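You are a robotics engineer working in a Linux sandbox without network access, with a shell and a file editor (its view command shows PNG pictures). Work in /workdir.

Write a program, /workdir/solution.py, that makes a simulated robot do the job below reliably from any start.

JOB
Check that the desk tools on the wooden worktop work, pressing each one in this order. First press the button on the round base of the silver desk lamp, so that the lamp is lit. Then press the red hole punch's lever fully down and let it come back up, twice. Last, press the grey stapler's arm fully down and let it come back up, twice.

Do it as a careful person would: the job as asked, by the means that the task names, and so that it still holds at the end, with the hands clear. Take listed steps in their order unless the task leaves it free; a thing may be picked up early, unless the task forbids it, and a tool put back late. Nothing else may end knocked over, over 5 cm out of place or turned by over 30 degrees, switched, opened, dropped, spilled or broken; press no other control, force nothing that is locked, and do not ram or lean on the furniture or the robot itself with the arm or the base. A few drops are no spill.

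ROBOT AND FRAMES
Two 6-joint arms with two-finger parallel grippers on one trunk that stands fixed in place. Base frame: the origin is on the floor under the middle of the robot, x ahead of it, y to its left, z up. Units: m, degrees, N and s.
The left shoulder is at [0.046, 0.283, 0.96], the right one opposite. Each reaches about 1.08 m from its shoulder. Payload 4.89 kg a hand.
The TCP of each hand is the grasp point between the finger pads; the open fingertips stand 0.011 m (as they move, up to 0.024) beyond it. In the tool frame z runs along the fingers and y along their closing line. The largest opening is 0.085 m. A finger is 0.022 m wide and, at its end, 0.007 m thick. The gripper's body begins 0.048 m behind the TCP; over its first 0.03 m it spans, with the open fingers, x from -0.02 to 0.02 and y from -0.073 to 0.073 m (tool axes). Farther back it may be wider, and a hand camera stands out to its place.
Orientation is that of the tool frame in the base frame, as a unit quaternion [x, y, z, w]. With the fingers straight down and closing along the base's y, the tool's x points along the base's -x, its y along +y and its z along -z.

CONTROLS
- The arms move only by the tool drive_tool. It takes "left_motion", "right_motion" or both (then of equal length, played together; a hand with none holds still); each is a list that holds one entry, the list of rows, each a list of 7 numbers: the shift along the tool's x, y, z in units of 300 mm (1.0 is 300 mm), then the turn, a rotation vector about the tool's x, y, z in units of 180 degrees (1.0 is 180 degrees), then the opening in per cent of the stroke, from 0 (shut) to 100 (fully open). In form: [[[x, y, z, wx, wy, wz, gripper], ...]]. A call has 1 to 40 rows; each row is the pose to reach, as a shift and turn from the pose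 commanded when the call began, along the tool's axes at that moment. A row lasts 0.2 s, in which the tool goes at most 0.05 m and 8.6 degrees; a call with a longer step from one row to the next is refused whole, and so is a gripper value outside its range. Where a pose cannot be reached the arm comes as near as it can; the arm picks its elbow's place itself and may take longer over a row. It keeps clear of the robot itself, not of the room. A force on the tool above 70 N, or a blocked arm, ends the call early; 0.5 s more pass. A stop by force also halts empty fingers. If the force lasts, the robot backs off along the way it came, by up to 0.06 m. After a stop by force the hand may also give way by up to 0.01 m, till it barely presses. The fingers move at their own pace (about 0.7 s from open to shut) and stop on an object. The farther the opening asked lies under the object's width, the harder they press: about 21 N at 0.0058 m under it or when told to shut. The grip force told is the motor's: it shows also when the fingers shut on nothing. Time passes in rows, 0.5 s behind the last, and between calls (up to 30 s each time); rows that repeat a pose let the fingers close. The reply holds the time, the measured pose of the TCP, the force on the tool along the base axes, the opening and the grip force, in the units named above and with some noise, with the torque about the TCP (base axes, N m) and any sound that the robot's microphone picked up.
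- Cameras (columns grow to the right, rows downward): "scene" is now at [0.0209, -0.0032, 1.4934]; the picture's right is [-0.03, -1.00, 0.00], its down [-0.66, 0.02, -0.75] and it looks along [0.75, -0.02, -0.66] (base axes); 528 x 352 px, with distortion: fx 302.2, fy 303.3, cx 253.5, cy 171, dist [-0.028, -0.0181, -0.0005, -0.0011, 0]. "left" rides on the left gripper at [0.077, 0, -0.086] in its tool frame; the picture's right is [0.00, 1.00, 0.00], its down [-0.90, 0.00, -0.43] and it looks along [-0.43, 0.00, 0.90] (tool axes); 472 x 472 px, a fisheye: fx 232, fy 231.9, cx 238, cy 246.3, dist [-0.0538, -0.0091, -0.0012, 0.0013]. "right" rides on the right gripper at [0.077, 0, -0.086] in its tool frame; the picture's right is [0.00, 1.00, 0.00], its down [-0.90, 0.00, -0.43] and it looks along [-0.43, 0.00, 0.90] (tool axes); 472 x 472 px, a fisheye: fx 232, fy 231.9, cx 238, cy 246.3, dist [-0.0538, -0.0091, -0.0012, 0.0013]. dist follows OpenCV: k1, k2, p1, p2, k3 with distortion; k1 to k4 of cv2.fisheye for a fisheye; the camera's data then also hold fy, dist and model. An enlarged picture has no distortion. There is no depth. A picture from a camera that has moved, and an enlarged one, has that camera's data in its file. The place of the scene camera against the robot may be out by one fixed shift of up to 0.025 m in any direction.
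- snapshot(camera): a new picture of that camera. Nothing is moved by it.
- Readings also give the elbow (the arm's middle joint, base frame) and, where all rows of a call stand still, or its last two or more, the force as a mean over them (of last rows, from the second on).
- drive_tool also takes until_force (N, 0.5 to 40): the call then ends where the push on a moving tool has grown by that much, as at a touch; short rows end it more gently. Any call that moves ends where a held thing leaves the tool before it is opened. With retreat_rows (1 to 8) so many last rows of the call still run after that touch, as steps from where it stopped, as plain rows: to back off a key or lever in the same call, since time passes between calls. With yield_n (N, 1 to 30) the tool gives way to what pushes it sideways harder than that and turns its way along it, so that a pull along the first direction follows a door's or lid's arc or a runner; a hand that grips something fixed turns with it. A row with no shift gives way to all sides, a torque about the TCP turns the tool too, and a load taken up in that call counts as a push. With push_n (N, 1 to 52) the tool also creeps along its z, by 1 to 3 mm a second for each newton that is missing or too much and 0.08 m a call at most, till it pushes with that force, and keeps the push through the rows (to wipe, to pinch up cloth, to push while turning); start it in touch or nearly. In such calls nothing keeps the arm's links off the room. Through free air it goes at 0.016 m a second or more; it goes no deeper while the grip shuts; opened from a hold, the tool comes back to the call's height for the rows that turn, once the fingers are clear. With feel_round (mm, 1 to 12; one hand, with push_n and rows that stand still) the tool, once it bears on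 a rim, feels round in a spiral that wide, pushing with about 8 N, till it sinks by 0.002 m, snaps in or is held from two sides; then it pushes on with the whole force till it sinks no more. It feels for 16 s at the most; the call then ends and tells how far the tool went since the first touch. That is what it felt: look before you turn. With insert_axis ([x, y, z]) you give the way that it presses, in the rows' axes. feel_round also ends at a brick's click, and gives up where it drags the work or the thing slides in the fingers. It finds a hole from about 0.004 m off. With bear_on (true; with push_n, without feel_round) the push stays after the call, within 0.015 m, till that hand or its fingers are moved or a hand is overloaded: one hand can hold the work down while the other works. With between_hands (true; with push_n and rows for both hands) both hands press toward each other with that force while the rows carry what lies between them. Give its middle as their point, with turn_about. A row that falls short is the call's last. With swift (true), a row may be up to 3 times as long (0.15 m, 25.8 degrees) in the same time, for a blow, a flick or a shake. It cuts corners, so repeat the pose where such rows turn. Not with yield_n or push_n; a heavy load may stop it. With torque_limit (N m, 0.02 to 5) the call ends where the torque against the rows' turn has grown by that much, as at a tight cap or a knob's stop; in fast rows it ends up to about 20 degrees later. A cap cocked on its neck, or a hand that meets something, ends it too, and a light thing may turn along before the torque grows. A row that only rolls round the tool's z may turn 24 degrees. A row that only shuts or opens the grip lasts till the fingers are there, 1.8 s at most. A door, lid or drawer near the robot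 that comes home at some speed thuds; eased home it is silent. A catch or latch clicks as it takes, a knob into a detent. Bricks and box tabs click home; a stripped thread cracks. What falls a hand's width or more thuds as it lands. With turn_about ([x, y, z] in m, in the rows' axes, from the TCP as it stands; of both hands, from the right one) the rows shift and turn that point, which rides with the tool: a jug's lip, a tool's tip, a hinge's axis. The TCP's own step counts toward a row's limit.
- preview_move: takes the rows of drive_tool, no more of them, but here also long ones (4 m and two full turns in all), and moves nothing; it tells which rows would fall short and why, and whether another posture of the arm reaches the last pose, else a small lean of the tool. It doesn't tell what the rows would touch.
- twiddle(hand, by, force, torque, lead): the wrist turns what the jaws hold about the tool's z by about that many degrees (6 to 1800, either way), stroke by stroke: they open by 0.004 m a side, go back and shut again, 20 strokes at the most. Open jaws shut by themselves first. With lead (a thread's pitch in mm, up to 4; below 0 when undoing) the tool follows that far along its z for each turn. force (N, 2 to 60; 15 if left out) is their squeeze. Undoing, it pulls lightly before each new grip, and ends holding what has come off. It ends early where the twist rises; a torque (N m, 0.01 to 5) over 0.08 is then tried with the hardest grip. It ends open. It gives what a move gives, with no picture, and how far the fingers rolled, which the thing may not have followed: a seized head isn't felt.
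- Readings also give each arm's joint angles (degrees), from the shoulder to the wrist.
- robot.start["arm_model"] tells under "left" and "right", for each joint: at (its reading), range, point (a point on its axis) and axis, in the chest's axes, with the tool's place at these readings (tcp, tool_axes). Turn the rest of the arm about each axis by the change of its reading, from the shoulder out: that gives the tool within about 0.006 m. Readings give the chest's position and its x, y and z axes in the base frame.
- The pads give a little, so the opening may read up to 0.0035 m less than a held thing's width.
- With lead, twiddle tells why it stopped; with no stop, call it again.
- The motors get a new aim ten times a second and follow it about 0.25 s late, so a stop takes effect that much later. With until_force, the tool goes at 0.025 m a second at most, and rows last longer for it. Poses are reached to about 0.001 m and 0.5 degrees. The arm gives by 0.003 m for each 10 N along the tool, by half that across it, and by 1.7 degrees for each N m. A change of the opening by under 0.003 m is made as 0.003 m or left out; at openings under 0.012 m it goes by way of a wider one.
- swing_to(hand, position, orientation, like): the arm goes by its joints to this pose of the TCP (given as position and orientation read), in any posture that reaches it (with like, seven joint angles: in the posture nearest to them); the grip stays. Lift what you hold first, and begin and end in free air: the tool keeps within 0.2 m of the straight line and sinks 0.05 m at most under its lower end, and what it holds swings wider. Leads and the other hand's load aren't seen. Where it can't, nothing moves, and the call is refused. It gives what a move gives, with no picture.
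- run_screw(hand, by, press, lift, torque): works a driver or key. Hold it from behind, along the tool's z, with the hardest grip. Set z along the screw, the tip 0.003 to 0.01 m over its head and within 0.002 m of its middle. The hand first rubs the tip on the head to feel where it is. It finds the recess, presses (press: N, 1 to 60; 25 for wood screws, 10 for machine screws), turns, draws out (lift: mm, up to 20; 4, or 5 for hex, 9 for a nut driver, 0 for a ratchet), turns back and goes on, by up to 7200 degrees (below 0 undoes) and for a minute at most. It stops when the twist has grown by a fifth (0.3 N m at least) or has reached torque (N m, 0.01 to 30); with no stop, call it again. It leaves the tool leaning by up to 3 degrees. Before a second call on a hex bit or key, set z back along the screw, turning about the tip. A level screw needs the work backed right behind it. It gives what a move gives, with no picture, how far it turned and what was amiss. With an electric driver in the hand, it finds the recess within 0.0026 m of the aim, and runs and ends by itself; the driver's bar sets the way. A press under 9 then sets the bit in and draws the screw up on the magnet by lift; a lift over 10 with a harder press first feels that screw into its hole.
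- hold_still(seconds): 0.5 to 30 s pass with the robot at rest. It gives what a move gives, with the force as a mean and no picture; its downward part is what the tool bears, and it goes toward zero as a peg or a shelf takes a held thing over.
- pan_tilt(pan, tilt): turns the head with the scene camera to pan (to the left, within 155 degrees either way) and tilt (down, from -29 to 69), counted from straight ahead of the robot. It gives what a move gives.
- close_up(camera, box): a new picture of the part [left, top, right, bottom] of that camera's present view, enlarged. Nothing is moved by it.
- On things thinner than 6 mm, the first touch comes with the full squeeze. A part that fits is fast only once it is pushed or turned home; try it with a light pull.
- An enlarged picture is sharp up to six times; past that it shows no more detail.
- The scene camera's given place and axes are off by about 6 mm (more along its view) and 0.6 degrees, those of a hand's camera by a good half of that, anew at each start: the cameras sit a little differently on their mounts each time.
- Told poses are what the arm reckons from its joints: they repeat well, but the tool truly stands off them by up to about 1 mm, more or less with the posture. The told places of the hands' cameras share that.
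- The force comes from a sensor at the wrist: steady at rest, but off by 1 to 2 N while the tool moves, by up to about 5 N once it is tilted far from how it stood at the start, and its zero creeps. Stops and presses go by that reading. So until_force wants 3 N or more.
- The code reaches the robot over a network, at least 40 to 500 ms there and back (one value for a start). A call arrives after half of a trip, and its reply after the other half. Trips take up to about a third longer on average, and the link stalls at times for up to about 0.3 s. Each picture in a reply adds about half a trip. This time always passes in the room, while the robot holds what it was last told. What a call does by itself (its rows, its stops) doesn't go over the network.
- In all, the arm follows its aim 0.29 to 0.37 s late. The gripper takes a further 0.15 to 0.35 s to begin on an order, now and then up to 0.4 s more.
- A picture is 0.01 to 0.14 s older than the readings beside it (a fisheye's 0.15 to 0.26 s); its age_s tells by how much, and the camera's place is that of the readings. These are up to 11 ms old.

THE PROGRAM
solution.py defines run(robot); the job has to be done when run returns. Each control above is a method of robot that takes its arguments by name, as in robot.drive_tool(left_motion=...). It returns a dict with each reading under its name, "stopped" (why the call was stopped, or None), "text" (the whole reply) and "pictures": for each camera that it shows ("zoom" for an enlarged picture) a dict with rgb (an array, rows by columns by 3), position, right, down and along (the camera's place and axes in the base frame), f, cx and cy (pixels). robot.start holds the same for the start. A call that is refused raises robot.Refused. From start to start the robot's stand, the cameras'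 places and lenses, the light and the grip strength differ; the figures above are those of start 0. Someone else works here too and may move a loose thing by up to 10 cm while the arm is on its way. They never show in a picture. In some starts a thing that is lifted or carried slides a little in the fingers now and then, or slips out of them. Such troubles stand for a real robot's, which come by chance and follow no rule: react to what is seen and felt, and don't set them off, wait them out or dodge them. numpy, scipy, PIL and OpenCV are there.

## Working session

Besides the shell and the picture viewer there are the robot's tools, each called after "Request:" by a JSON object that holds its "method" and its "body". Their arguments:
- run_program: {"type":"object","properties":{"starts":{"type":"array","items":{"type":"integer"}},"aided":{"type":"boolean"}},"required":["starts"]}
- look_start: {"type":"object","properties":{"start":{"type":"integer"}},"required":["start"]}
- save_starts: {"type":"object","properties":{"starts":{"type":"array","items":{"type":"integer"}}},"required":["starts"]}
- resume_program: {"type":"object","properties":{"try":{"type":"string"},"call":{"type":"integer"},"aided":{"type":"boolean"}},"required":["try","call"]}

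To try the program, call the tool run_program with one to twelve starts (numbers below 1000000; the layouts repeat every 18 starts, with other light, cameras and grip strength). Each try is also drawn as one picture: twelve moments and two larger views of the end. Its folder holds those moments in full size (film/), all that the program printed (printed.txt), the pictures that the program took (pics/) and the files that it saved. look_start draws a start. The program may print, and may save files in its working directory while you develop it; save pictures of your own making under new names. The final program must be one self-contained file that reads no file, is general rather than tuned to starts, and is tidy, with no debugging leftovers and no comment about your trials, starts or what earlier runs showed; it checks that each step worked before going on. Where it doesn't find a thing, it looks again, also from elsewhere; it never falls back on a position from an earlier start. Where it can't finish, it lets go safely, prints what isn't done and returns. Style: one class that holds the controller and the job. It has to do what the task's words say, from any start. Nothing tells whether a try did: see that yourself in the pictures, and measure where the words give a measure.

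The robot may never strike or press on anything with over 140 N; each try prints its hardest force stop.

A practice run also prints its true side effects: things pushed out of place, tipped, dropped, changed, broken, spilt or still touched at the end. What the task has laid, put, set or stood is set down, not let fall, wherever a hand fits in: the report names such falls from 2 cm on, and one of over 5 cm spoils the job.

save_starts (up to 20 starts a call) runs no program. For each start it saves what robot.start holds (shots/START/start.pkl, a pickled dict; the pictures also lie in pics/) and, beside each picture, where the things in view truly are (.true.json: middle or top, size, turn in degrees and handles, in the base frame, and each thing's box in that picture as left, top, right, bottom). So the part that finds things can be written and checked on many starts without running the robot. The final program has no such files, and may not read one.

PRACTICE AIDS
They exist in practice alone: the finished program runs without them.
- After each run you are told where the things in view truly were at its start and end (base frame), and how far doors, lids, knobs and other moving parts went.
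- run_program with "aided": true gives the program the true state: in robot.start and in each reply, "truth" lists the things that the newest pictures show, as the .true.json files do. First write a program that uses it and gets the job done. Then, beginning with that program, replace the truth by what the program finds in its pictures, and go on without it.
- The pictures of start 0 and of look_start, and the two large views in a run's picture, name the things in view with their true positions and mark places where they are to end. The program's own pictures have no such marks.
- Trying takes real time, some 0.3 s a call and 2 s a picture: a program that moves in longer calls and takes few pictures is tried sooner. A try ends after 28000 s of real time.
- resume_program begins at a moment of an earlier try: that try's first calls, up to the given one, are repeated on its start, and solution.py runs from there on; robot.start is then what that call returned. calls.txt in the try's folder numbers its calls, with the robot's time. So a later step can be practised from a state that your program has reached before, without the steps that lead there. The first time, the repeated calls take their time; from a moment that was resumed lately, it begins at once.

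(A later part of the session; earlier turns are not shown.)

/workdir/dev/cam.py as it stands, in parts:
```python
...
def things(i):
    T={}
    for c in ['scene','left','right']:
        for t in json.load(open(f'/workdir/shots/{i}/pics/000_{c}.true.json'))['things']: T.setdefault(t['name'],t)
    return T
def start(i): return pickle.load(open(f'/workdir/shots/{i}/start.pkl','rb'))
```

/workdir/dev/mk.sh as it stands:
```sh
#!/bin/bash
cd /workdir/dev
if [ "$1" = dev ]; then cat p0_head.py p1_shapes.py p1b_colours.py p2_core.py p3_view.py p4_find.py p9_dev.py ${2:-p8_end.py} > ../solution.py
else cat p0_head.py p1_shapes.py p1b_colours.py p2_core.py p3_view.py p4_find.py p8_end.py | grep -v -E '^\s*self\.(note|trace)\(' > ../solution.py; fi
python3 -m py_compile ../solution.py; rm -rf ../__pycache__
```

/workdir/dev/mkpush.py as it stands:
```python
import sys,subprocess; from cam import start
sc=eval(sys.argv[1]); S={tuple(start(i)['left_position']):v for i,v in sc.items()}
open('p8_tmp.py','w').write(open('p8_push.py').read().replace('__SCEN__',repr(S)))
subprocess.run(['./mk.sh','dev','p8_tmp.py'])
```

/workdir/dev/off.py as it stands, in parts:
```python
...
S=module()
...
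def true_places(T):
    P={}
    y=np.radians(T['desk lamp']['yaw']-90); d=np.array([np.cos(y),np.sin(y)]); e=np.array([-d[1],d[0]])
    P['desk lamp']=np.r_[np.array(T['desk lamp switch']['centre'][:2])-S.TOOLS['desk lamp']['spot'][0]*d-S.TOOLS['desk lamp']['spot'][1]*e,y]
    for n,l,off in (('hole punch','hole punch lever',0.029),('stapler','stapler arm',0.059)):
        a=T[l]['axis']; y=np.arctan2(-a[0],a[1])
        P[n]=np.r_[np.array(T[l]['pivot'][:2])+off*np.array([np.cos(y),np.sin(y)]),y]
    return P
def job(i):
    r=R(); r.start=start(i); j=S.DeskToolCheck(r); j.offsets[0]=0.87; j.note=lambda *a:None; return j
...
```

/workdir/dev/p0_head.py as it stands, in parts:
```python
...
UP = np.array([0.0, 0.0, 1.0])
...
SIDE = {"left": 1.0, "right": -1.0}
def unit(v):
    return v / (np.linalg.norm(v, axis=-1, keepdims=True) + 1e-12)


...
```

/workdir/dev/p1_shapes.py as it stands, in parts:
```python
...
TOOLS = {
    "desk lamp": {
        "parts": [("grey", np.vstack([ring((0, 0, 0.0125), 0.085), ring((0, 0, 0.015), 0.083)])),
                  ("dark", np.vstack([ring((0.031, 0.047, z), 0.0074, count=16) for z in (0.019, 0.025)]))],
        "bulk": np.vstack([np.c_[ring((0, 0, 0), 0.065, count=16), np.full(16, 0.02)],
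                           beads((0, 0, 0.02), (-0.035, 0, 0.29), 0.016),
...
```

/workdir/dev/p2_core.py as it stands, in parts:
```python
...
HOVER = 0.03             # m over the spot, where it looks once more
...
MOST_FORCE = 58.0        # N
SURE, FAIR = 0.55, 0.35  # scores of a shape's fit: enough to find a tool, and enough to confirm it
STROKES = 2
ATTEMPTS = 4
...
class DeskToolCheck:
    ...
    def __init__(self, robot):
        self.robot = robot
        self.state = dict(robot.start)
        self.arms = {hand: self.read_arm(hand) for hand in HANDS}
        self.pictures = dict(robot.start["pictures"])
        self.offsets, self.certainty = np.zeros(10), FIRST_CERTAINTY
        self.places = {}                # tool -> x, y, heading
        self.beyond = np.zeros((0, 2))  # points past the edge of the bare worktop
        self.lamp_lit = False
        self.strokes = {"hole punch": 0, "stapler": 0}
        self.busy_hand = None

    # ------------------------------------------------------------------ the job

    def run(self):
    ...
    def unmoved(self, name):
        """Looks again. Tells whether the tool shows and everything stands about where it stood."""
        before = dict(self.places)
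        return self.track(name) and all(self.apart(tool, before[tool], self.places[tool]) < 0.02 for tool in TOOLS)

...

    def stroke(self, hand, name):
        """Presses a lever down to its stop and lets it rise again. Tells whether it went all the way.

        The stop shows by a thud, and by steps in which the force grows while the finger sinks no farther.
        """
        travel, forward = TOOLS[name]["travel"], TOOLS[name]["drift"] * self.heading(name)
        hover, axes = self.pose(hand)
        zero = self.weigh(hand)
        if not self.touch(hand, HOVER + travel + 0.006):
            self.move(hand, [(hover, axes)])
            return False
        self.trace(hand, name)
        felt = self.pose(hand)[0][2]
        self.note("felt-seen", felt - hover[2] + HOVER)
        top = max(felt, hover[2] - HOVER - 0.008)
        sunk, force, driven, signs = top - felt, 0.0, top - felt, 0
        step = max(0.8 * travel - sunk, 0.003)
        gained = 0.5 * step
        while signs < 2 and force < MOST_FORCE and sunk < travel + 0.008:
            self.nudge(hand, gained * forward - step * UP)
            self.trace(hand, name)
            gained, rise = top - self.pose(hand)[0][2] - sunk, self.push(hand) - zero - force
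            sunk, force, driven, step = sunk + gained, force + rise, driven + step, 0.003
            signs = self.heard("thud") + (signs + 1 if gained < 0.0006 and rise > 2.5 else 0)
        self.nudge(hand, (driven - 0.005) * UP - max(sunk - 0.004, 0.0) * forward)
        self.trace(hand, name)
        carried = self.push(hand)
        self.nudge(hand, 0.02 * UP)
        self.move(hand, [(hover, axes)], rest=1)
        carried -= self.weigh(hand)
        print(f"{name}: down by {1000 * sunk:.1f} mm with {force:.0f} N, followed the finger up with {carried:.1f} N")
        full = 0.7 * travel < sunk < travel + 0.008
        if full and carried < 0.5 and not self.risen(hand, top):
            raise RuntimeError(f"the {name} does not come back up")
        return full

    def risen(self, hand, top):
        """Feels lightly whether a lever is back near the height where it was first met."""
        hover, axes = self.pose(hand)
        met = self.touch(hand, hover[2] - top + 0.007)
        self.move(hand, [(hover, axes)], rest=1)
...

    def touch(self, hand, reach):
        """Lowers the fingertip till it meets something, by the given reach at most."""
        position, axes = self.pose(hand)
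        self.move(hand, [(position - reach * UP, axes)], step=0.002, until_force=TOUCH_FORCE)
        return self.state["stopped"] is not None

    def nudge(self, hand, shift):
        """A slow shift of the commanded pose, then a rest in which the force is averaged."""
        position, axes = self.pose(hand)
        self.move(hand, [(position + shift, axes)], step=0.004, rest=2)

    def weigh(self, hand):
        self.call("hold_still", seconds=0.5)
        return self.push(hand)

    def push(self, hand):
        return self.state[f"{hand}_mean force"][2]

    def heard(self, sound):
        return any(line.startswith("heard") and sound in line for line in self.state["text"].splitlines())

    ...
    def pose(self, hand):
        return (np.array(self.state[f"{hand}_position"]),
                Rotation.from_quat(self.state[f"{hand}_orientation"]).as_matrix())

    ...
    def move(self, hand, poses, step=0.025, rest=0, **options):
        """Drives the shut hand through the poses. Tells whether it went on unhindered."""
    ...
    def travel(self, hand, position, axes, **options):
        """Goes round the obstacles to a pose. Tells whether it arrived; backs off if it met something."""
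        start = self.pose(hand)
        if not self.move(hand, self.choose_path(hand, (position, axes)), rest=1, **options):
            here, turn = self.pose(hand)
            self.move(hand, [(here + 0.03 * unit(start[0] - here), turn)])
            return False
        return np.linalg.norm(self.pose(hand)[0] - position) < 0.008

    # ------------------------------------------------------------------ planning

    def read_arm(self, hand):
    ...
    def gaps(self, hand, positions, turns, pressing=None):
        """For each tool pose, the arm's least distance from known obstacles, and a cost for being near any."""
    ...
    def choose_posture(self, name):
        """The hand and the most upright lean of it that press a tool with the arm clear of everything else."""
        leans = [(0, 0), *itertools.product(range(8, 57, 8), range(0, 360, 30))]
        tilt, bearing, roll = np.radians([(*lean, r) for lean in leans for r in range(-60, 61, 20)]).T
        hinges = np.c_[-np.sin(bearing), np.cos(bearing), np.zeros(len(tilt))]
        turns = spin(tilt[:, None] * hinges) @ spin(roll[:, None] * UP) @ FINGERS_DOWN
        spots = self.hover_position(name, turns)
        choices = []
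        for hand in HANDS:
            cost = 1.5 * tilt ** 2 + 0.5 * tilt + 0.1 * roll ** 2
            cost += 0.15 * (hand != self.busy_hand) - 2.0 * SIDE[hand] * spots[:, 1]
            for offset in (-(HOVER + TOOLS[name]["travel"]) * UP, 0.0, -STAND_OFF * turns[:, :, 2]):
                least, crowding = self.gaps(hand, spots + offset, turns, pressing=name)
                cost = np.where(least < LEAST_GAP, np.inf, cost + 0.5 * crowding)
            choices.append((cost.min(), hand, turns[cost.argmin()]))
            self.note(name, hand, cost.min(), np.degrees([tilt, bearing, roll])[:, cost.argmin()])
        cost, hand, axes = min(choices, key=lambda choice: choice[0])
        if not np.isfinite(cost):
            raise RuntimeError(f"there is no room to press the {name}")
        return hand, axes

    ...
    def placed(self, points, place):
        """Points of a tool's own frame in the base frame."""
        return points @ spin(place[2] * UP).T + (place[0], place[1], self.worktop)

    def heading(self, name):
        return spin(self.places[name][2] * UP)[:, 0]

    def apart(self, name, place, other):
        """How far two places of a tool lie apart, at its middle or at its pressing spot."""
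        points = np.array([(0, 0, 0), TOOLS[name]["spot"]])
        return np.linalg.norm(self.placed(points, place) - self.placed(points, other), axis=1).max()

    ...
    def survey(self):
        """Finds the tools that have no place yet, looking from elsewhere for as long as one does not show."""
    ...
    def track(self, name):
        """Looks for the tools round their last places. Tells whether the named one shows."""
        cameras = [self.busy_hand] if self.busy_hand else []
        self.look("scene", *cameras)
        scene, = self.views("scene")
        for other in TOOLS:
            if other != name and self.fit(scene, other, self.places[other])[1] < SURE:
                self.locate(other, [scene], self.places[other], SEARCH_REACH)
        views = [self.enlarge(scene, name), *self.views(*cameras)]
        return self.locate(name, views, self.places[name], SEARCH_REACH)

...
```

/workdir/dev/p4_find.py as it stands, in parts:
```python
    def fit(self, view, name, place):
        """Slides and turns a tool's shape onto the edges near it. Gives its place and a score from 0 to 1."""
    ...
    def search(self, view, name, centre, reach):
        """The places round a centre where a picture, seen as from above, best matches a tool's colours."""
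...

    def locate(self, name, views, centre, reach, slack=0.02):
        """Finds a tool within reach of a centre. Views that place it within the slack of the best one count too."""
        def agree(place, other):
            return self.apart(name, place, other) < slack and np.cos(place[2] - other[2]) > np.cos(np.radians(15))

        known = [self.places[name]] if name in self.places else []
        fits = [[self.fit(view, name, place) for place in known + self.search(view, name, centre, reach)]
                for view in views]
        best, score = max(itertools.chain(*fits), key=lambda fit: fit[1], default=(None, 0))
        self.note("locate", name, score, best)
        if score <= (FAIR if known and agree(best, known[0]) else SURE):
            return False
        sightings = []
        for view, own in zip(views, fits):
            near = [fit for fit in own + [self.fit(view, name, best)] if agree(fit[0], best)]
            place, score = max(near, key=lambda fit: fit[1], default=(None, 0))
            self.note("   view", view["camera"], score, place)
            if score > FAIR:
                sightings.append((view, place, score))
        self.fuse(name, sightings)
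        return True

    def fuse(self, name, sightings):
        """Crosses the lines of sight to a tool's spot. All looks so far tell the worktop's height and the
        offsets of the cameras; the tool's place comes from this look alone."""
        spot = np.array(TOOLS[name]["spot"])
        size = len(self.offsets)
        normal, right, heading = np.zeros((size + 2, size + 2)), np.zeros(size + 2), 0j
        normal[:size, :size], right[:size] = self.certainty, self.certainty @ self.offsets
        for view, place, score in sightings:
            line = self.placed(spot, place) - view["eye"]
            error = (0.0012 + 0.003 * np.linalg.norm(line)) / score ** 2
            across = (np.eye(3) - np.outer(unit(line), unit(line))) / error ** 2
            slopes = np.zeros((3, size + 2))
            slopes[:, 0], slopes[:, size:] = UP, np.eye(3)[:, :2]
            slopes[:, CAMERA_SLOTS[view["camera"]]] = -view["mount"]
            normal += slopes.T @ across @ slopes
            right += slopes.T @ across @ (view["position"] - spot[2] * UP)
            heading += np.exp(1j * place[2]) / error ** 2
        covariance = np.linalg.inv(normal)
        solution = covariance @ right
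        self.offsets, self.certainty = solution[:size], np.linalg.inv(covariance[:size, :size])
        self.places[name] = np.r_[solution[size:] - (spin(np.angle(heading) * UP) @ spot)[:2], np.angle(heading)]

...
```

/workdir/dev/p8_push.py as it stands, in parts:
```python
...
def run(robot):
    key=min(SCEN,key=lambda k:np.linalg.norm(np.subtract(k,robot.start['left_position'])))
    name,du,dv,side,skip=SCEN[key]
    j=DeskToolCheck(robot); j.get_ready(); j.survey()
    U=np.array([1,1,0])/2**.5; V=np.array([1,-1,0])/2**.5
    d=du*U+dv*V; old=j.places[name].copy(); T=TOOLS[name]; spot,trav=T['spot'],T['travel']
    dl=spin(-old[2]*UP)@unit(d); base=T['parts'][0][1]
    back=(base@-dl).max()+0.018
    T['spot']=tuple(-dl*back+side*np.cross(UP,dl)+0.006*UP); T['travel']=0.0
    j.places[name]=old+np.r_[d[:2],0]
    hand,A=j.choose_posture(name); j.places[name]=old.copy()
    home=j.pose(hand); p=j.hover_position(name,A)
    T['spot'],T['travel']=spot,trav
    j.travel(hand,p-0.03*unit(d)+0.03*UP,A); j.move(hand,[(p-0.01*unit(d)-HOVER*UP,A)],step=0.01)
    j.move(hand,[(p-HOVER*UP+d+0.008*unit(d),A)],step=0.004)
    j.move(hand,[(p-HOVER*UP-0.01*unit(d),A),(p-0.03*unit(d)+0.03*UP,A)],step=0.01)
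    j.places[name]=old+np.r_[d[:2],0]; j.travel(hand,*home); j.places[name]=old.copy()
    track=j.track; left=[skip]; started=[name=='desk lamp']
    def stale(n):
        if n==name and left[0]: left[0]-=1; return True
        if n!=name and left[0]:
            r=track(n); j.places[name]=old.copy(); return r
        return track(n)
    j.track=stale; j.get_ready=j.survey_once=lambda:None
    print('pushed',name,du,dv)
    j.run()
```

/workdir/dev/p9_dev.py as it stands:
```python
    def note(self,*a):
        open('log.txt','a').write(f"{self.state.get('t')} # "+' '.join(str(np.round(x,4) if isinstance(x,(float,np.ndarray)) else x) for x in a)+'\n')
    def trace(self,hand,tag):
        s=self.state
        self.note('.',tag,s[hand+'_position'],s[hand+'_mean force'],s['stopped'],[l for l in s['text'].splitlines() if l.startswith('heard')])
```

Request:
{"method": "run_program", "body": {"starts": [0,1,2,3], "aided": true}}

```text
start 0: the program ran to its end; ended at 248 s after 115 calls; force stops 0; side effects: hole punch was pushed out of place; picture: runs/006_start0/film.png
truly, at the start (base frame, m): desk lamp switch middle [0.583, -0.182, 0.892], slid to -0.0 (shut 0.0, open 0.002); hole punch lever middle [0.467, 0.043, 0.928], turned to -0.0 degrees (shut 0.0, open 16.0); stapler arm middle [0.558, 0.135, 0.911], turned to -0.0 degrees (shut 0.0, open 9.0); desk lamp middle [0.565, -0.098, 1.098], turned -135.0 degrees; stapler middle [0.559, 0.134, 0.886], turned 135.0 degrees; desk lamp plug middle [0.822, -0.129, 1.022], turned -135.0 degrees; hole punch middle [0.46, 0.035, 0.889], turned 135.0 degrees; top right small parts cabinet drawer middle [0.854, 0.001, 1.118], slid to 0.0 (shut 0.0, open 0.125); second right small parts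 cabinet drawer middle [0.854, 0.001, 1.045], slid to 0.0 (shut 0.0, open 0.125); top third small parts cabinet drawer middle [0.922, 0.07, 1.118], slid to 0.0 (shut 0.0, open 0.125); second third small parts cabinet drawer middle [0.922, 0.07, 1.045], slid to 0.0 (shut 0.0, open 0.125); third right small parts cabinet drawer middle [0.854, 0.001, 0.972], slid to 0.0 (shut 0.0, open 0.125); desk lamp cord middle [0.733, -0.051, 0.889]; wooden plaque middle [0.812, 0.447, 0.878], turned -140.0 degrees; third third small parts cabinet drawer middle [0.922, 0.07, 0.972], slid to 0.0 (shut 0.0, open 0.125); top second small parts cabinet drawer middle [0.991, 0.138, 1.118], slid to 0.0 (shut 0.0, open 0.125)
truly, at the end (base frame, m): desk lamp switch middle [0.583, -0.182, 0.892], slid to -0.0 (shut 0.0, open 0.002); hole punch lever middle [0.514, -0.003, 0.928], turned to -0.0 degrees (shut 0.0, open 16.0); stapler arm middle [0.558, 0.135, 0.911], turned to -0.0 degrees (shut 0.0, open 9.0); desk lamp middle [0.565, -0.098, 1.098], turned -135.0 degrees; stapler middle [0.559, 0.134, 0.886], turned 135.0 degrees; hole punch middle [0.506, -0.01, 0.889], turned 135.0 degrees; desk lamp plug middle [0.822, -0.129, 1.022], turned -135.0 degrees; desk lamp cord middle [0.733, -0.051, 0.889]
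truly, parts that move: desk lamp switch slides from 0 (shut) to 2 (open) mm: -0 at the start, -0 to 2 on the way, -0 at the end; hole punch lever turns from 0 (shut) to 16 (open) degrees: -0 at the start, -0 to 16 on the way, -0 at the end; stapler arm turns from 0 (shut) to 9 (open) degrees: -0 at the start, -0 to 9 on the way, -0 at the end; top right small parts cabinet drawer slides from 0 (shut) to 125 (open) mm: 0 at the start, 0 to 0 on the way, 0 at the end; second right small parts cabinet drawer slides from 0 (shut) to 125 (open) mm: 0 at the start, 0 to 0 on the way, 0 at the end; top third small parts cabinet drawer slides from 0 (shut) to 125 (open) mm: 0 at the start, 0 to 0 on the way, 0 at the end; second third small parts cabinet drawer slides from 0 (shut) to 125 (open) mm: 0 at the start, 0 to 0 on the way, 0 at the end; third right small parts cabinet drawer slides from 0 (shut) to 125 (open) mm: 0 at the start, 0 to 0 on the way, 0 at the end
pushed hole punch 0 0.06
desk lamp: a click, light under the shade changed by a factor of 1.28
hole punch: down by 20.5 mm with 26 N, followed the finger up with 5.7 N
hole punch: down by 20.2 mm with 27 N, followed the finger up with 6.1 N
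stapler: down by 16.8 mm with 34 N, followed the finger up with 9.6 N
stapler: down by 16.8 mm with 35 N, followed the finger up with 8.7 N
Done: lamp lit, hole punch and stapler pressed twice.

start 1: the program ran to its end; ended at 280 s after 120 calls; force stops 0; side effects: hole punch was pushed out of place; picture: runs/006_start1/film.png
truly, at the start (base frame, m): desk lamp switch middle [0.547, -0.147, 0.892], slid to -0.0 (shut 0.0, open 0.002); hole punch lever middle [0.432, 0.078, 0.928], turned to -0.0 degrees (shut 0.0, open 16.0); stapler arm middle [0.522, 0.171, 0.911], turned to -0.0 degrees (shut 0.0, open 9.0); desk lamp middle [0.529, -0.063, 1.098], turned -135.0 degrees; stapler middle [0.523, 0.17, 0.886], turned 135.0 degrees; desk lamp plug middle [0.787, -0.094, 1.022], turned -135.0 degrees; wing nut middle [0.861, 0.12, 1.11], turned -126.0 degrees; wooden plaque middle [0.776, 0.482, 0.878], turned -140.0 degrees; top right small parts cabinet drawer middle [0.818, 0.036, 1.118], slid to 0.0 (shut 0.0, open 0.125); desk lamp cord middle [0.698, -0.016, 0.889]; top third small parts cabinet drawer middle [0.887, 0.105, 1.118], slid to 0.0 (shut 0.0, open 0.125); second right small parts cabinet drawer middle [0.818, 0.036, 1.045], slid to 0.0 (shut 0.0, open 0.125); second third small parts cabinet drawer middle [0.887, 0.105, 1.045], slid to 0.0 (shut 0.0, open 0.125); aa battery middle [0.93, 0.188, 1.035], turned -126.0 degrees; hole punch middle [0.424, 0.071, 0.889], turned 135.0 degrees; top second small parts cabinet drawer middle [0.956, 0.174, 1.118], slid to 0.0 (shut 0.0, open 0.125)
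truly, at the end (base frame, m): desk lamp switch middle [0.547, -0.147, 0.892], slid to -0.0 (shut 0.0, open 0.002); hole punch lever middle [0.415, 0.025, 0.928], turned to -0.0 degrees (shut 0.0, open 16.0); stapler arm middle [0.523, 0.17, 0.911], turned to -0.0 degrees (shut 0.0, open 9.0); stapler middle [0.524, 0.169, 0.886], turned 135.0 degrees; desk lamp middle [0.529, -0.063, 1.098], turned -135.0 degrees; hole punch middle [0.409, 0.017, 0.889], turned 141.0 degrees; desk lamp plug middle [0.787, -0.094, 1.022], turned -135.0 degrees; desk lamp cord middle [0.698, -0.016, 0.889]; wooden plaque middle [0.776, 0.482, 0.878], turned -140.0 degrees
truly, parts that move: desk lamp switch slides from 0 (shut) to 2 (open) mm: -0 at the start, -0 to 2 on the way, -0 at the end; hole punch lever turns from 0 (shut) to 16 (open) degrees: -0 at the start, -0 to 16 on the way, -0 at the end; stapler arm turns from 0 (shut) to 9 (open) degrees: -0 at the start, -0 to 9 on the way, -0 at the end; top right small parts cabinet drawer slides from 0 (shut) to 125 (open) mm: 0 at the start, 0 to 0 on the way, 0 at the end; top third small parts cabinet drawer slides from 0 (shut) to 125 (open) mm: 0 at the start, 0 to 0 on the way, 0 at the end; second right small parts cabinet drawer slides from 0 (shut) to 125 (open) mm: 0 at the start, 0 to 0 on the way, 0 at the end; second third small parts cabinet drawer slides from 0 (shut) to 125 (open) mm: 0 at the start, 0 to 0 on the way, 0 at the end; top second small parts cabinet drawer slides from 0 (shut) to 125 (open) mm: 0 at the start, 0 to 0 on the way, 0 at the end
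pushed hole punch -0.05 0.04
desk lamp: a click, light under the shade changed by a factor of 1.37
hole punch: down by 19.8 mm with 41 N, followed the finger up with 6.2 N
hole punch: down by 19.5 mm with 26 N, followed the finger up with 5.3 N
stapler: down by 16.7 mm with 43 N, followed the finger up with 11.3 N
stapler: down by 16.8 mm with 42 N, followed the finger up with 10.3 N
Done: lamp lit, hole punch and stapler pressed twice.

start 2: the program ran to its end; ended at 303 s after 116 calls; force stops 0; side effects: stapler was pushed out of place; picture: runs/006_start2/film.png
truly, at the start (base frame, m): desk lamp switch middle [0.547, -0.217, 0.892], slid to -0.0 (shut 0.0, open 0.002); hole punch lever middle [0.432, 0.007, 0.928], turned to -0.0 degrees (shut 0.0, open 16.0); stapler arm middle [0.522, 0.1, 0.911], turned to -0.0 degrees (shut 0.0, open 9.0); desk lamp middle [0.529, -0.133, 1.098], turned -135.0 degrees; desk lamp plug middle [0.787, -0.164, 1.022], turned -135.0 degrees; stapler middle [0.523, 0.099, 0.886], turned 135.0 degrees; hole punch middle [0.424, 0.0, 0.889], turned 135.0 degrees; desk lamp cord middle [0.698, -0.087, 0.889]; top right small parts cabinet drawer middle [0.818, -0.034, 1.118], slid to 0.0 (shut 0.0, open 0.125); second right small parts cabinet drawer middle [0.818, -0.034, 1.045], slid to 0.0 (shut 0.0, open 0.125); third right small parts cabinet drawer middle [0.818, -0.034, 0.972], slid to 0.0 (shut 0.0, open 0.125)
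truly, at the end (base frame, m): desk lamp switch middle [0.547, -0.217, 0.892], slid to -0.0 (shut 0.0, open 0.002); hole punch lever middle [0.432, 0.007, 0.928], turned to -0.0 degrees (shut 0.0, open 16.0); stapler arm middle [0.574, 0.044, 0.911], turned to -0.0 degrees (shut 0.0, open 9.0); desk lamp middle [0.529, -0.133, 1.098], turned -135.0 degrees; hole punch middle [0.425, 0.0, 0.889], turned 135.0 degrees; stapler middle [0.575, 0.043, 0.886], turned 132.0 degrees; desk lamp cord middle [0.706, -0.095, 0.889]
truly, parts that move: desk lamp switch slides from 0 (shut) to 2 (open) mm: -0 at the start, -0 to 1.9 on the way, -0 at the end; hole punch lever turns from 0 (shut) to 16 (open) degrees: -0 at the start, -0 to 16 on the way, -0 at the end; stapler arm turns from 0 (shut) to 9 (open) degrees: -0 at the start, -0 to 9 on the way, -0 at the end; top right small parts cabinet drawer slides from 0 (shut) to 125 (open) mm: 0 at the start, 0 to 0 on the way, 0 at the end; second right small parts cabinet drawer slides from 0 (shut) to 125 (open) mm: 0 at the start, 0 to 0 on the way, 0 at the end; third right small parts cabinet drawer slides from 0 (shut) to 125 (open) mm: 0 at the start, 0 to 0 on the way, 0 at the end; bottom right small parts cabinet drawer slides from 0 (shut) to 125 (open) mm: 0 at the start, 0 to 0 on the way, 0 at the end; right supply cupboard door turns from 0 (shut) to 108 (open) degrees: 0 at the start, 0 to 0 on the way, 0 at the end
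pushed stapler 0 0.08
desk lamp: a click, light under the shade changed by a factor of 1.39
hole punch: down by 20.0 mm with 41 N, followed the finger up with 6.0 N
hole punch: down by 19.5 mm with 26 N, followed the finger up with 6.1 N
stapler: down by 16.7 mm with 27 N, followed the finger up with 7.0 N
stapler: down by 16.7 mm with 27 N, followed the finger up with 6.8 N
Done: lamp lit, hole punch and stapler pressed twice.

start 3: the program ran to its end; ended at 293 s after 115 calls; force stops 0; side effects: none; picture: runs/006_start3/film.png
truly, at the start (base frame, m): desk lamp switch middle [0.583, -0.182, 0.892], slid to -0.0 (shut 0.0, open 0.002); hole punch lever middle [0.467, 0.043, 0.928], turned to -0.0 degrees (shut 0.0, open 16.0); stapler arm middle [0.558, 0.135, 0.911], turned to -0.0 degrees (shut 0.0, open 9.0); desk lamp middle [0.565, -0.098, 1.098], turned -135.0 degrees; stapler middle [0.559, 0.134, 0.886], turned 135.0 degrees; hole punch middle [0.46, 0.035, 0.889], turned 135.0 degrees; desk lamp plug middle [0.822, -0.129, 1.022], turned -135.0 degrees; top right small parts cabinet drawer middle [0.854, 0.001, 1.118], slid to 0.0 (shut 0.0, open 0.125); desk lamp cord middle [0.733, -0.051, 0.889]; second right small parts cabinet drawer middle [0.854, 0.001, 1.045], slid to 0.0 (shut 0.0, open 0.125)
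truly, at the end (base frame, m): desk lamp switch middle [0.613, -0.15, 0.892], slid to -0.0 (shut 0.0, open 0.002); hole punch lever middle [0.467, 0.043, 0.928], turned to -0.0 degrees (shut 0.0, open 16.0); stapler arm middle [0.558, 0.135, 0.911], turned to -0.0 degrees (shut 0.0, open 9.0); stapler middle [0.559, 0.134, 0.886], turned 135.0 degrees; desk lamp middle [0.577, -0.072, 1.098], turned -123.0 degrees; hole punch middle [0.46, 0.036, 0.889], turned 135.0 degrees
truly, parts that move: desk lamp switch slides from 0 (shut) to 2 (open) mm: -0 at the start, -0 to 2 on the way, -0 at the end; hole punch lever turns from 0 (shut) to 16 (open) degrees: -0 at the start, -0 to 16 on the way, -0 at the end; stapler arm turns from 0 (shut) to 9 (open) degrees: -0 at the start, -0 to 9 on the way, -0 at the end; top right small parts cabinet drawer slides from 0 (shut) to 125 (open) mm: 0 at the start, 0 to 0 on the way, 0 at the end; second right small parts cabinet drawer slides from 0 (shut) to 125 (open) mm: 0 at the start, 0 to 0 on the way, 0 at the end; third right small parts cabinet drawer slides from 0 (shut) to 125 (open) mm: 0 at the start, 0 to 0 on the way, 0 at the end; bottom right small parts cabinet drawer slides from 0 (shut) to 125 (open) mm: 0 at the start, 0 to 0 on the way, 0 at the end; bottom third small parts cabinet drawer slides from 0 (shut) to 125 (open) mm: 0 at the start, 0 to 0 on the way, 0 at the end
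pushed desk lamp 0.06 0
desk lamp: a click, light under the shade changed by a factor of 1.36
hole punch: down by 19.6 mm with 27 N, followed the finger up with 4.4 N
hole punch: down by 19.9 mm with 36 N, followed the finger up with 5.0 N
stapler: down by 16.8 mm with 27 N, followed the finger up with 7.6 N
stapler: down by 17.0 mm with 29 N, followed the finger up with 7.6 N
Done: lamp lit, hole punch and stapler pressed twice.
```

```bash
cd /workdir; grep -E "\. hole punch|# (hole punch|stapler|desk lamp) " runs/006_start1/log.txt | cut -c1-110 | head -44; echo; grep -E "locate" runs/006_start2/log.txt | cut -c1-80 | tail -14; grep -h "\. button" runs/006_start*/log.txt | sed 's/stopped in.*\[/[/' | cut -c1-120
```

```text
3.8 # hole punch left 0.8206 [24. 90. 60.]
3.8 # hole punch right 2.1154 [ 40. 150.  60.]
35.0 # desk lamp left 2.4031 [ 48. 180. -20.]
35.0 # desk lamp right 0.3499 [ 24. 180.  20.]
80.6 # hole punch left 0.6729 [ 24.  90. -40.]
80.6 # hole punch right 1.7443 [ 40. 180.   0.]
93.3 # hole punch left 1.0587 [ 32. 120. -20.]
93.3 # hole punch right 1.6601 [ 40. 180. -40.]
139.3 # . hole punch [0.4282, 0.0477, 0.9667] [0.0, -0.4, 0.7] stopped in row 17 (left hand): the force on the
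141.3 # . hole punch [0.4307, 0.0515, 0.9575] [2.01, 2.82, 14.11] None []
143.0 # . hole punch [0.4316, 0.0526, 0.9547] [-2.1, -2.6, 13.53] None []
144.4 # . hole punch [0.4321, 0.0534, 0.9524] [-2.13, -3.07, 15.32] None []
145.9 # . hole punch [0.4326, 0.0539, 0.95] [-3.13, -4.32, 17.44] None []
147.3 # . hole punch [0.4332, 0.0544, 0.948] [-3.98, -4.56, 19.31] None ['heard: thud']
148.7 # . hole punch [0.4333, 0.0548, 0.9471] [-4.58, -4.83, 24.39] None []
150.2 # . hole punch [0.4333, 0.0549, 0.947] [-5.12, -4.59, 32.24] None []
151.6 # . hole punch [0.4333, 0.055, 0.9469] [-8.24, -3.82, 39.46] None []
154.4 # . hole punch [0.43, 0.0502, 0.9633] [-1.86, -2.84, 4.79] None []
174.2 # . hole punch [0.4285, 0.0479, 0.9665] [-0.6, -1.6, 0.4] stopped in row 18 (left hand): the force on th
176.3 # . hole punch [0.4311, 0.0516, 0.9569] [1.95, 0.42, 13.75] None []
177.9 # . hole punch [0.432, 0.0526, 0.9542] [-2.02, -4.26, 14.02] None []
179.3 # . hole punch [0.4323, 0.0532, 0.952] [-3.36, -4.56, 15.61] None []
180.8 # . hole punch [0.4331, 0.0538, 0.9497] [-3.92, -4.89, 16.92] None []
182.2 # . hole punch [0.4335, 0.0545, 0.9472] [-4.52, -4.61, 19.47] None ['heard: thud']
183.6 # . hole punch [0.4335, 0.0546, 0.947] [-5.48, -5.03, 24.97] None []
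186.3 # . hole punch [0.4303, 0.0504, 0.963] [-2.35, -3.83, 4.25] None []
191.1 # stapler left -0.0744 [ 8. 90.  0.]
191.1 # stapler right 2.7256 [ 56. 180. -40.]

61.4 # locate desk lamp 0.9842 [ 0.6018 -0.2062  2.3631]
84.7 # locate stapler 0.9433 [0.5779 0.0418 5.4319]
84.7 # locate hole punch 0.9656 [ 4.243e-01 -7.000e-04  7.746e-01]
100.1 # locate stapler 0.9541 [0.5779 0.0417 5.4316]
100.1 # locate hole punch 0.9769 [ 4.241e-01 -5.000e-04  7.767e-01]
114.6 # locate stapler 0.4429 [ 0.8183 -0.1009  1.2494]
114.6 # locate hole punch 0.9658 [ 4.251e-01 -1.000e-04  7.916e-01]
153.9 # locate stapler 0.4365 [ 0.8186 -0.1008  1.2381]
153.9 # locate hole punch 0.9648 [ 4.246e-01 -4.000e-04  7.731e-01]
201.8 # locate stapler 0.9323 [0.576  0.0412 5.434 ]
201.8 # locate stapler 0.9334 [0.5758 0.0413 5.4348]
220.2 # locate stapler 0.905 [ 0.5757  0.0412 -0.8487]
231.1 # locate stapler 0.9363 [0.5739 0.0431 5.4379]
264.6 # locate stapler 0.9384 [ 0.5743  0.0426 -0.8443]
69.0 # . button [0.5802, -0.1836, 0.9193] [-0.1, 0.0, 2.6] ['heard: click']
70.3 # . button [0.5804, -0.1837, 0.9182] [-0.41, -0.19, 4.0] None []
75.2 # . button [0.5463, -0.148, 0.9193] [0.5, 1.6, 3.3] ['heard: click']
76.7 # . button [0.5461, -0.148, 0.9184] [0.3, 1.36, 6.2] None []
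78.6 # . button [0.544, -0.2203, 0.9195] [0.4, -0.3, 2.9] ['heard: click']
80.2 # . button [0.5442, -0.2204, 0.9185] [0.05, -0.4, 4.24] None []
93.1 # . button [0.6064, -0.1506, 0.9192] [-0.3, 0.3, 1.7] ['heard: click']
95.0 # . button [0.6063, -0.1506, 0.9183] [-0.3, 0.36, 4.09] None []
```

View /workdir/runs/006_start1/film.png

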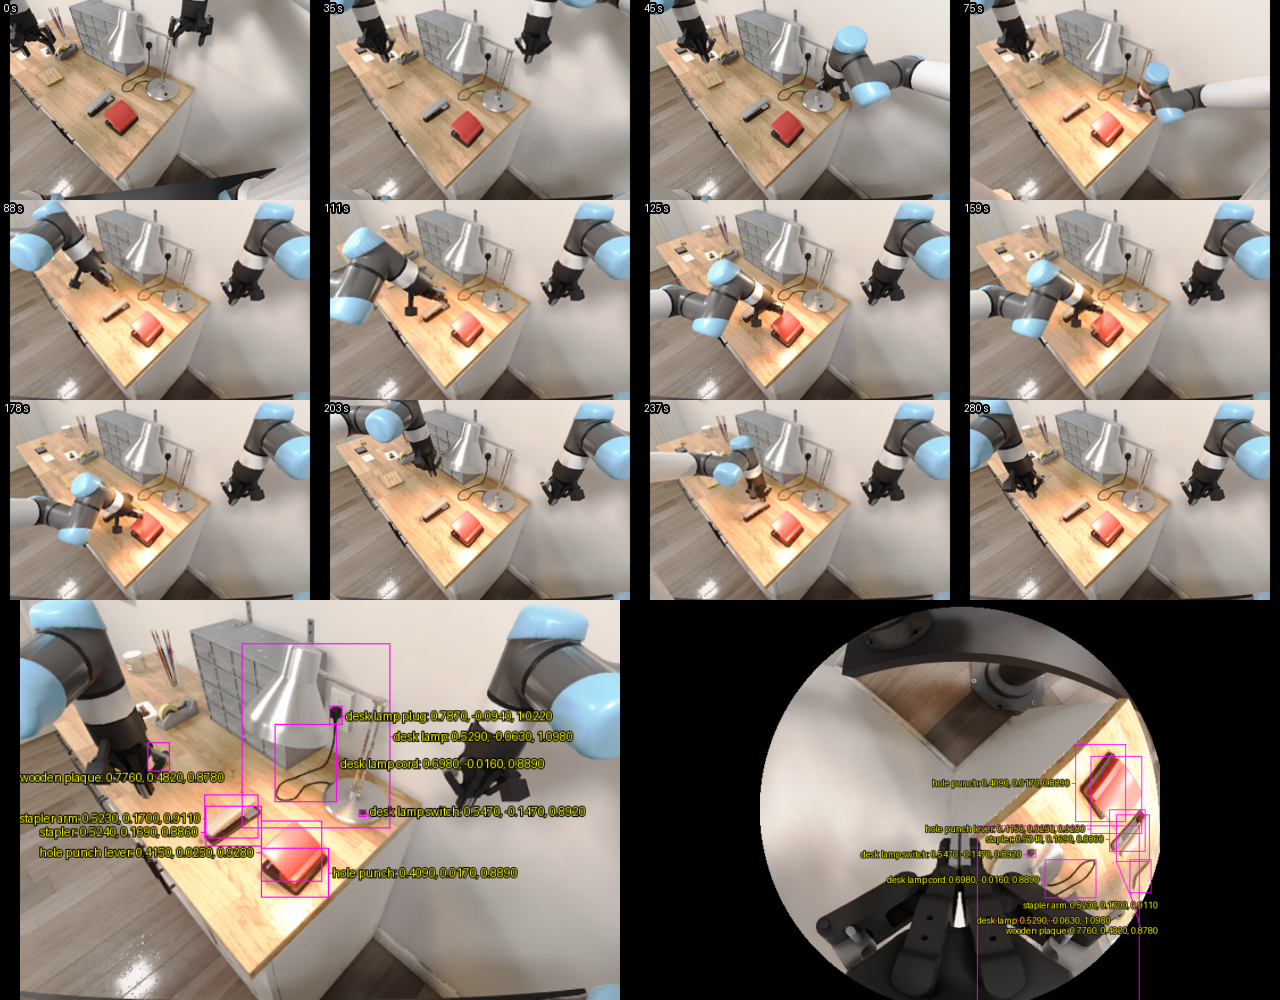

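```bash
cd /workdir/dev; python3 - <<'EOF'
s=open('p2_core.py').read()
s=s.replace('''SURE, FAIR = 0.55, 0.35  # scores of a shape's fit: enough to find a tool, and enough to confirm it
''','''FAIR_FIT = 0.45          # a shape's score that confirms a tool where it stood,
SURE_FIT = 0.70          # one that finds it in a new place,
PLAIN_FIT = 0.88         # and one that makes searching needless
''')
s=s.replace("[1] < SURE:","[1] < SURE_FIT:")
s=s.replace('''        self.busy_hand = None

    # ------------------------------------------------------------------ the job''','''        self.busy_hand = None
        self.failed_postures = []       # hand and tool axes that did not get through

    # ------------------------------------------------------------------ the job''')
a=s.index('    def stroke('); b=s.index('    def touch(')
s=s[:a]+'''    def stroke(self, hand, name):
        """Presses a lever down to its stop and lets it rise again. Tells whether it went all the way."""
        travel = TOOLS[name]["travel"]
        hover, axes = self.pose(hand)
        zero = self.weigh(hand)
        touched = self.touch(hand, HOVER + travel + 0.006)
        self.trace(hand, name)
        felt, seen = self.pose(hand)[0][2], hover[2] - HOVER
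        self.note("felt-seen", felt - seen)
        if not touched or (abs(felt - seen) > 0.006 and not self.unmoved(name)):
            self.move(hand, [(hover, axes)])
            return False
        top = max(felt, seen - 0.008)
        sunk, force = self.bear_down(hand, name, top, zero)
        carried = self.push(hand)
        self.nudge(hand, 0.02 * UP)
        self.move(hand, [(hover, axes)], rest=1)
        carried -= self.weigh(hand)
        print(f"{name}: down by {1000 * sunk:.1f} mm with {force:.0f} N, followed the finger up with {carried:.1f} N")
        full = 0.7 * travel < sunk < travel + 0.008
        if full and carried < 1.0 and not self.risen(hand, top):
            raise RuntimeError(f"the {name} does not come back up")
        return full

    def bear_down(self, hand, name, top, zero):
        """Follows a lever's arc to its stop, then back to just under its top. Gives the depth and force reached.

        The stop takes two signs: a thud, or steps in a row in which the force grows while the finger stands.
        """
        travel, forward = TOOLS[name]["travel"], TOOLS[name]["drift"] * self.heading(name)
        sunk = driven = top - self.pose(hand)[0][2]
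        step = max(0.8 * travel - sunk, 0.003)
        gained, force, thud, stalls = 0.5 * step, 0.0, False, 0
        while thud + stalls < 2 and force < MOST_FORCE and sunk < travel + 0.008:
            self.nudge(hand, gained * forward - step * UP)
            self.trace(hand, name)
            gained, rise = top - self.pose(hand)[0][2] - sunk, self.push(hand) - zero - force
            sunk, force, driven, step = sunk + gained, force + rise, driven + step, 0.003
            thud = thud or self.heard("thud")
            stalls = stalls + 1 if gained < 0.0006 and rise > 2.5 else 0
        self.nudge(hand, (driven - 0.005) * UP - max(sunk - 0.004, 0.0) * forward)
        self.trace(hand, name)
        return sunk, force

    def risen(self, hand, top):
        """Feels lightly whether a lever is back near the height where it was first met."""
        hover, axes = self.pose(hand)
        met = self.touch(hand, hover[2] - top + 0.007)
        self.move(hand, [(hover, axes)], rest=1)
        return met

'''+s[b:]
s=s.replace('''            self.move(hand, [(here + 0.03 * unit(start[0] - here), turn)])
            return False
        return np.linalg.norm(self.pose(hand)[0] - position) < 0.008
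''','''            self.move(hand, [(here + 0.03 * unit(start[0] - here), turn)])
        elif np.linalg.norm(self.pose(hand)[0] - position) < 0.008:
            return True
        self.failed_postures.append((hand, axes))
        return False
''')
s=s.replace('''            cost += 0.15 * (hand != self.busy_hand) - 2.0 * SIDE[hand] * spots[:, 1]
''','''            cost += 0.15 * (hand != self.busy_hand) - 2.0 * SIDE[hand] * spots[:, 1]
            cost += sum(0.3 * (np.einsum("nij,ij->n", turns, axes) > 2.85)
                        for other, axes in self.failed_postures if other == hand)
''')
open('p2_core.py','w').write(s)

s=open('p4_find.py').read()
a=s.index('    def locate('); b=s.index('    def fuse(')
s=s[:a]+'''    def candidates(self, view, name, centre, reach):
        """Fitted places and scores of a tool in one view: its last place, and others unless it plainly stands there."""
        fits = [self.fit(view, name, self.places[name])] if name in self.places else []
        if not fits or fits[0][1] < PLAIN_FIT:
            fits += [self.fit(view, name, place) for place in self.search(view, name, centre, reach)]
        return fits

    def locate(self, name, views, centre, reach, slack=0.02):
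        """Finds a tool within reach of a centre. Views that place it within the slack of the best one count too."""
        def agree(place, other):
            return self.apart(name, place, other) < slack and np.cos(place[2] - other[2]) > np.cos(np.radians(15))

        fits = [self.candidates(view, name, centre, reach) for view in views]
        best, score = max(itertools.chain(*fits), key=lambda fit: fit[1], default=(None, 0))
        self.note("locate", name, score, best)
        if score <= (FAIR_FIT if name in self.places and agree(best, self.places[name]) else SURE_FIT):
            return False
        sightings = []
        for view, own in zip(views, fits):
            near = [fit for fit in own + [self.fit(view, name, best)] if agree(fit[0], best)]
            place, score = max(near, key=lambda fit: fit[1], default=(None, 0))
            self.note("   view", view["camera"], score, place)
            if score > FAIR_FIT:
                sightings.append((view, place, score))
        self.fuse(name, sightings)
        return True

'''+s[b:]
open('p4_find.py','w').write(s)
s=open('p8_push.py').read()
s=s.replace("j.get_ready=j.survey_once=lambda:None","j.get_ready=lambda:None; j.failed_postures=[]")
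open('p8_push.py','w').write(s)
EOF
cat > t10.py <<'EOF'
from off import *
import time
def err(j,n,P):
    sp=np.array(S.TOOLS[n]['spot'])
    return np.r_[1000*(j.placed(sp,j.places[n])-j.placed(sp,P[n]))[:2],np.degrees((j.places[n][2]-P[n][2]+np.pi)%(2*np.pi)-np.pi)]
for i in map(int,sys.argv[1:]):
    j=job(i); T=things(i); log=[]
    j.note=lambda *a: log.append(a[2]) if a[0]=='locate' else None
    def no(*a): raise RuntimeError('needs another look')
    j.look_elsewhere=no
    try: j.survey()
    except RuntimeError as e: print(i,e,np.round(log,2),j.state['head pan, tilt'] if 'head pan, tilt' in j.state else ''); continue
    try: P=true_places(T); E=np.abs([err(j,n,P) for n in S.TOOLS]).max(0).round().astype(int)
    except KeyError: E='?'
    g=[1000*j.gaps(h,*[np.array([x]) for x in j.pose(h)])[0][0] for h in S.HANDS]
    log2=[]; j.note=lambda *a:None
    for n in S.TOOLS:
        h,A=j.choose_posture(n); log2.append(f"{h[0]}{np.degrees(np.arccos(min(1,-A[2,2]))):.0f}")
    print(i,f'z {1000*(j.worktop-.87):.0f}',E,f'min {min(log):.2f} gaps {g[0]:.0f} {g[1]:.0f}',*log2,flush=True)
EOF
```

```text
(no output)
```

Request:
{"method": "save_starts", "body": {"starts": [100,101,102,103,104,105,106,107,108,109,110,111,112,113,114,115,116,117,118,119]}}

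```text
shots/100: start.pkl, pics/000_scene.true.json, pics/000_right.true.json, pics/000_left.true.json
shots/101: start.pkl, pics/000_scene.true.json, pics/000_right.true.json, pics/000_left.true.json
shots/102: start.pkl, pics/000_scene.true.json, pics/000_right.true.json, pics/000_left.true.json
shots/103: start.pkl, pics/000_scene.true.json, pics/000_right.true.json, pics/000_left.true.json
shots/104: start.pkl, pics/000_scene.true.json, pics/000_right.true.json, pics/000_left.true.json
shots/105: start.pkl, pics/000_scene.true.json, pics/000_right.true.json, pics/000_left.true.json
shots/106: start.pkl, pics/000_scene.true.json, pics/000_right.true.json, pics/000_left.true.json
shots/107: start.pkl, pics/000_scene.true.json, pics/000_right.true.json, pics/000_left.true.json
shots/108: start.pkl, pics/000_scene.true.json, pics/000_right.true.json, pics/000_left.true.json
shots/109: start.pkl, pics/000_scene.true.json, pics/000_right.true.json, pics/000_left.true.json
shots/110: start.pkl, pics/000_scene.true.json, pics/000_right.true.json, pics/000_left.true.json
shots/111: start.pkl, pics/000_scene.true.json, pics/000_right.true.json, pics/000_left.true.json
shots/112: start.pkl, pics/000_scene.true.json, pics/000_right.true.json, pics/000_left.true.json
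shots/113: start.pkl, pics/000_scene.true.json, pics/000_right.true.json, pics/000_left.true.json
shots/114: start.pkl, pics/000_scene.true.json, pics/000_right.true.json, pics/000_left.true.json
shots/115: start.pkl, pics/000_scene.true.json, pics/000_right.true.json, pics/000_left.true.json
shots/116: start.pkl, pics/000_scene.true.json, pics/000_right.true.json, pics/000_left.true.json
shots/117: start.pkl, pics/000_scene.true.json, pics/000_right.true.json, pics/000_left.true.json
shots/118: start.pkl, pics/000_scene.true.json, pics/000_right.true.json, pics/000_left.true.json
shots/119: start.pkl, pics/000_scene.true.json, pics/000_right.true.json, pics/000_left.true.json
```

Request:
{"method": "save_starts", "body": {"starts": [120,121,122,123,124,125,126,127,128,129,130,131,132,133,134,135,136,137,138,139]}}

```text
shots/120: start.pkl, pics/000_scene.true.json, pics/000_right.true.json, pics/000_left.true.json
shots/121: start.pkl, pics/000_scene.true.json, pics/000_right.true.json, pics/000_left.true.json
shots/122: start.pkl, pics/000_scene.true.json, pics/000_right.true.json, pics/000_left.true.json
shots/123: start.pkl, pics/000_scene.true.json, pics/000_right.true.json, pics/000_left.true.json
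shots/124: start.pkl, pics/000_scene.true.json, pics/000_right.true.json, pics/000_left.true.json
shots/125: start.pkl, pics/000_scene.true.json, pics/000_right.true.json, pics/000_left.true.json
shots/126: start.pkl, pics/000_scene.true.json, pics/000_right.true.json, pics/000_left.true.json
shots/127: start.pkl, pics/000_scene.true.json, pics/000_right.true.json, pics/000_left.true.json
shots/128: start.pkl, pics/000_scene.true.json, pics/000_right.true.json, pics/000_left.true.json
shots/129: start.pkl, pics/000_scene.true.json, pics/000_right.true.json, pics/000_left.true.json
shots/130: start.pkl, pics/000_scene.true.json, pics/000_right.true.json, pics/000_left.true.json
shots/131: start.pkl, pics/000_scene.true.json, pics/000_right.true.json, pics/000_left.true.json
shots/132: start.pkl, pics/000_scene.true.json, pics/000_right.true.json, pics/000_left.true.json
shots/133: start.pkl, pics/000_scene.true.json, pics/000_right.true.json, pics/000_left.true.json
shots/134: start.pkl, pics/000_scene.true.json, pics/000_right.true.json, pics/000_left.true.json
shots/135: start.pkl, pics/000_scene.true.json, pics/000_right.true.json, pics/000_left.true.json
shots/136: start.pkl, pics/000_scene.true.json, pics/000_right.true.json, pics/000_left.true.json
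shots/137: start.pkl, pics/000_scene.true.json, pics/000_right.true.json, pics/000_left.true.json
shots/138: start.pkl, pics/000_scene.true.json, pics/000_right.true.json, pics/000_left.true.json
shots/139: start.pkl, pics/000_scene.true.json, pics/000_right.true.json, pics/000_left.true.json
```

```bash
cd /workdir/dev
(OMP_NUM_THREADS=1 python3 t10.py $(seq 100 119) > a.txt 2>&1 &  OMP_NUM_THREADS=1 python3 t10.py $(seq 120 139) > b.txt 2>&1; wait); cat a.txt b.txt
```

```text
100 z -1 [2 9 1] min 0.96 gaps 147 37 r24 l24 l8
101 z -6 [3 4 1] min 0.95 gaps 88 3 r24 l24 l8
102 z 2 [2 1 1] min 0.95 gaps 111 6 r24 l24 l8
103 z 7 [6 5 1] min 0.96 gaps 193 -4 r24 l24 l8
104 z 11 [2 7 0] min 0.96 gaps 117 50 r24 l24 l8
105 z 5 [4 1 1] min 0.96 gaps 125 -9 r24 l24 l8
106 z -8 [1 5 1] min 0.96 gaps 193 72 r24 l24 l8
107 z -11 [2 4 1] min 0.95 gaps 66 66 r24 l24 l0
108 z -2 [1 2 1] min 0.95 gaps 125 69 r24 l24 l8
109 z 3 [5 2 1] min 0.95 gaps 127 58 r24 l24 l8
110 z 8 [5 2 1] min 0.96 gaps 78 64 r24 l24 l8
111 z 2 [4 3 1] min 0.95 gaps 119 99 r24 l24 l8
112 z 6 [3 3 2] min 0.96 gaps 109 4 r24 l24 l8
113 z 0 [2 2 1] min 0.96 gaps 75 74 r24 l24 l8
114 z 4 [5 4 1] min 0.95 gaps 58 84 r24 l24 l8
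115 z 8 [2 4 1] min 0.96 gaps 198 12 r24 l24 l8
116 z 2 [4 1 1] min 0.96 gaps 155 3 r24 l24 l8
117 z -4 [4 2 1] min 0.96 gaps 122 86 r24 l24 l8
118 z -2 [2 5 1] min 0.95 gaps 145 7 r24 l24 l8
119 z 5 [1 3 1] min 0.96 gaps 29 69 r24 l24 l8
120 z -8 [6 3 1] min 0.95 gaps 76 41 r24 l24 l8
121 z 1 [1 2 1] min 0.95 gaps 95 8 r24 l24 l8
122 z -4 [4 7 1] min 0.96 gaps 70 47 r24 l24 l0
123 z 10 [6 3 1] min 0.96 gaps 52 81 r24 l24 l8
124 z 1 [1 2 1] min 0.97 gaps 57 4 r24 l24 l8
125 z 0 [3 3 1] min 0.96 gaps 66 2 r24 l24 l8
126 z -4 [3 3 1] min 0.95 gaps 144 82 r24 l24 l8
127 z -4 [2 2 1] min 0.95 gaps 101 28 r24 l24 l8
128 z 5 [2 2 1] min 0.96 gaps 141 84 r24 l24 l8
129 z 2 [1 1 1] min 0.96 gaps 150 51 r24 l24 l8
130 z -2 [1 5 1] min 0.95 gaps 137 44 r24 l24 l8
131 z 2 [3 2 1] min 0.97 gaps 110 91 r24 l24 l8
132 z 2 [9 2 1] min 0.96 gaps 115 93 r24 l24 l8
133 z 1 [4 3 2] min 0.95 gaps 81 61 r24 l24 l8
134 z -1 [1 4 1] min 0.96 gaps 144 49 r24 l24 l8
135 z -1 [2 4 1] min 0.96 gaps 124 111 r24 l24 l8
136 z -5 [1 4 1] min 0.96 gaps 98 41 r24 l24 l8
137 z -4 [3 3 1] min 0.96 gaps 61 66 r24 l24 l8
138 z -7 [3 2 1] min 0.96 gaps 151 17 r24 l24 l8
139 z 1 [3 4 1] min 0.96 gaps 88 68 r24 l24 l8
```

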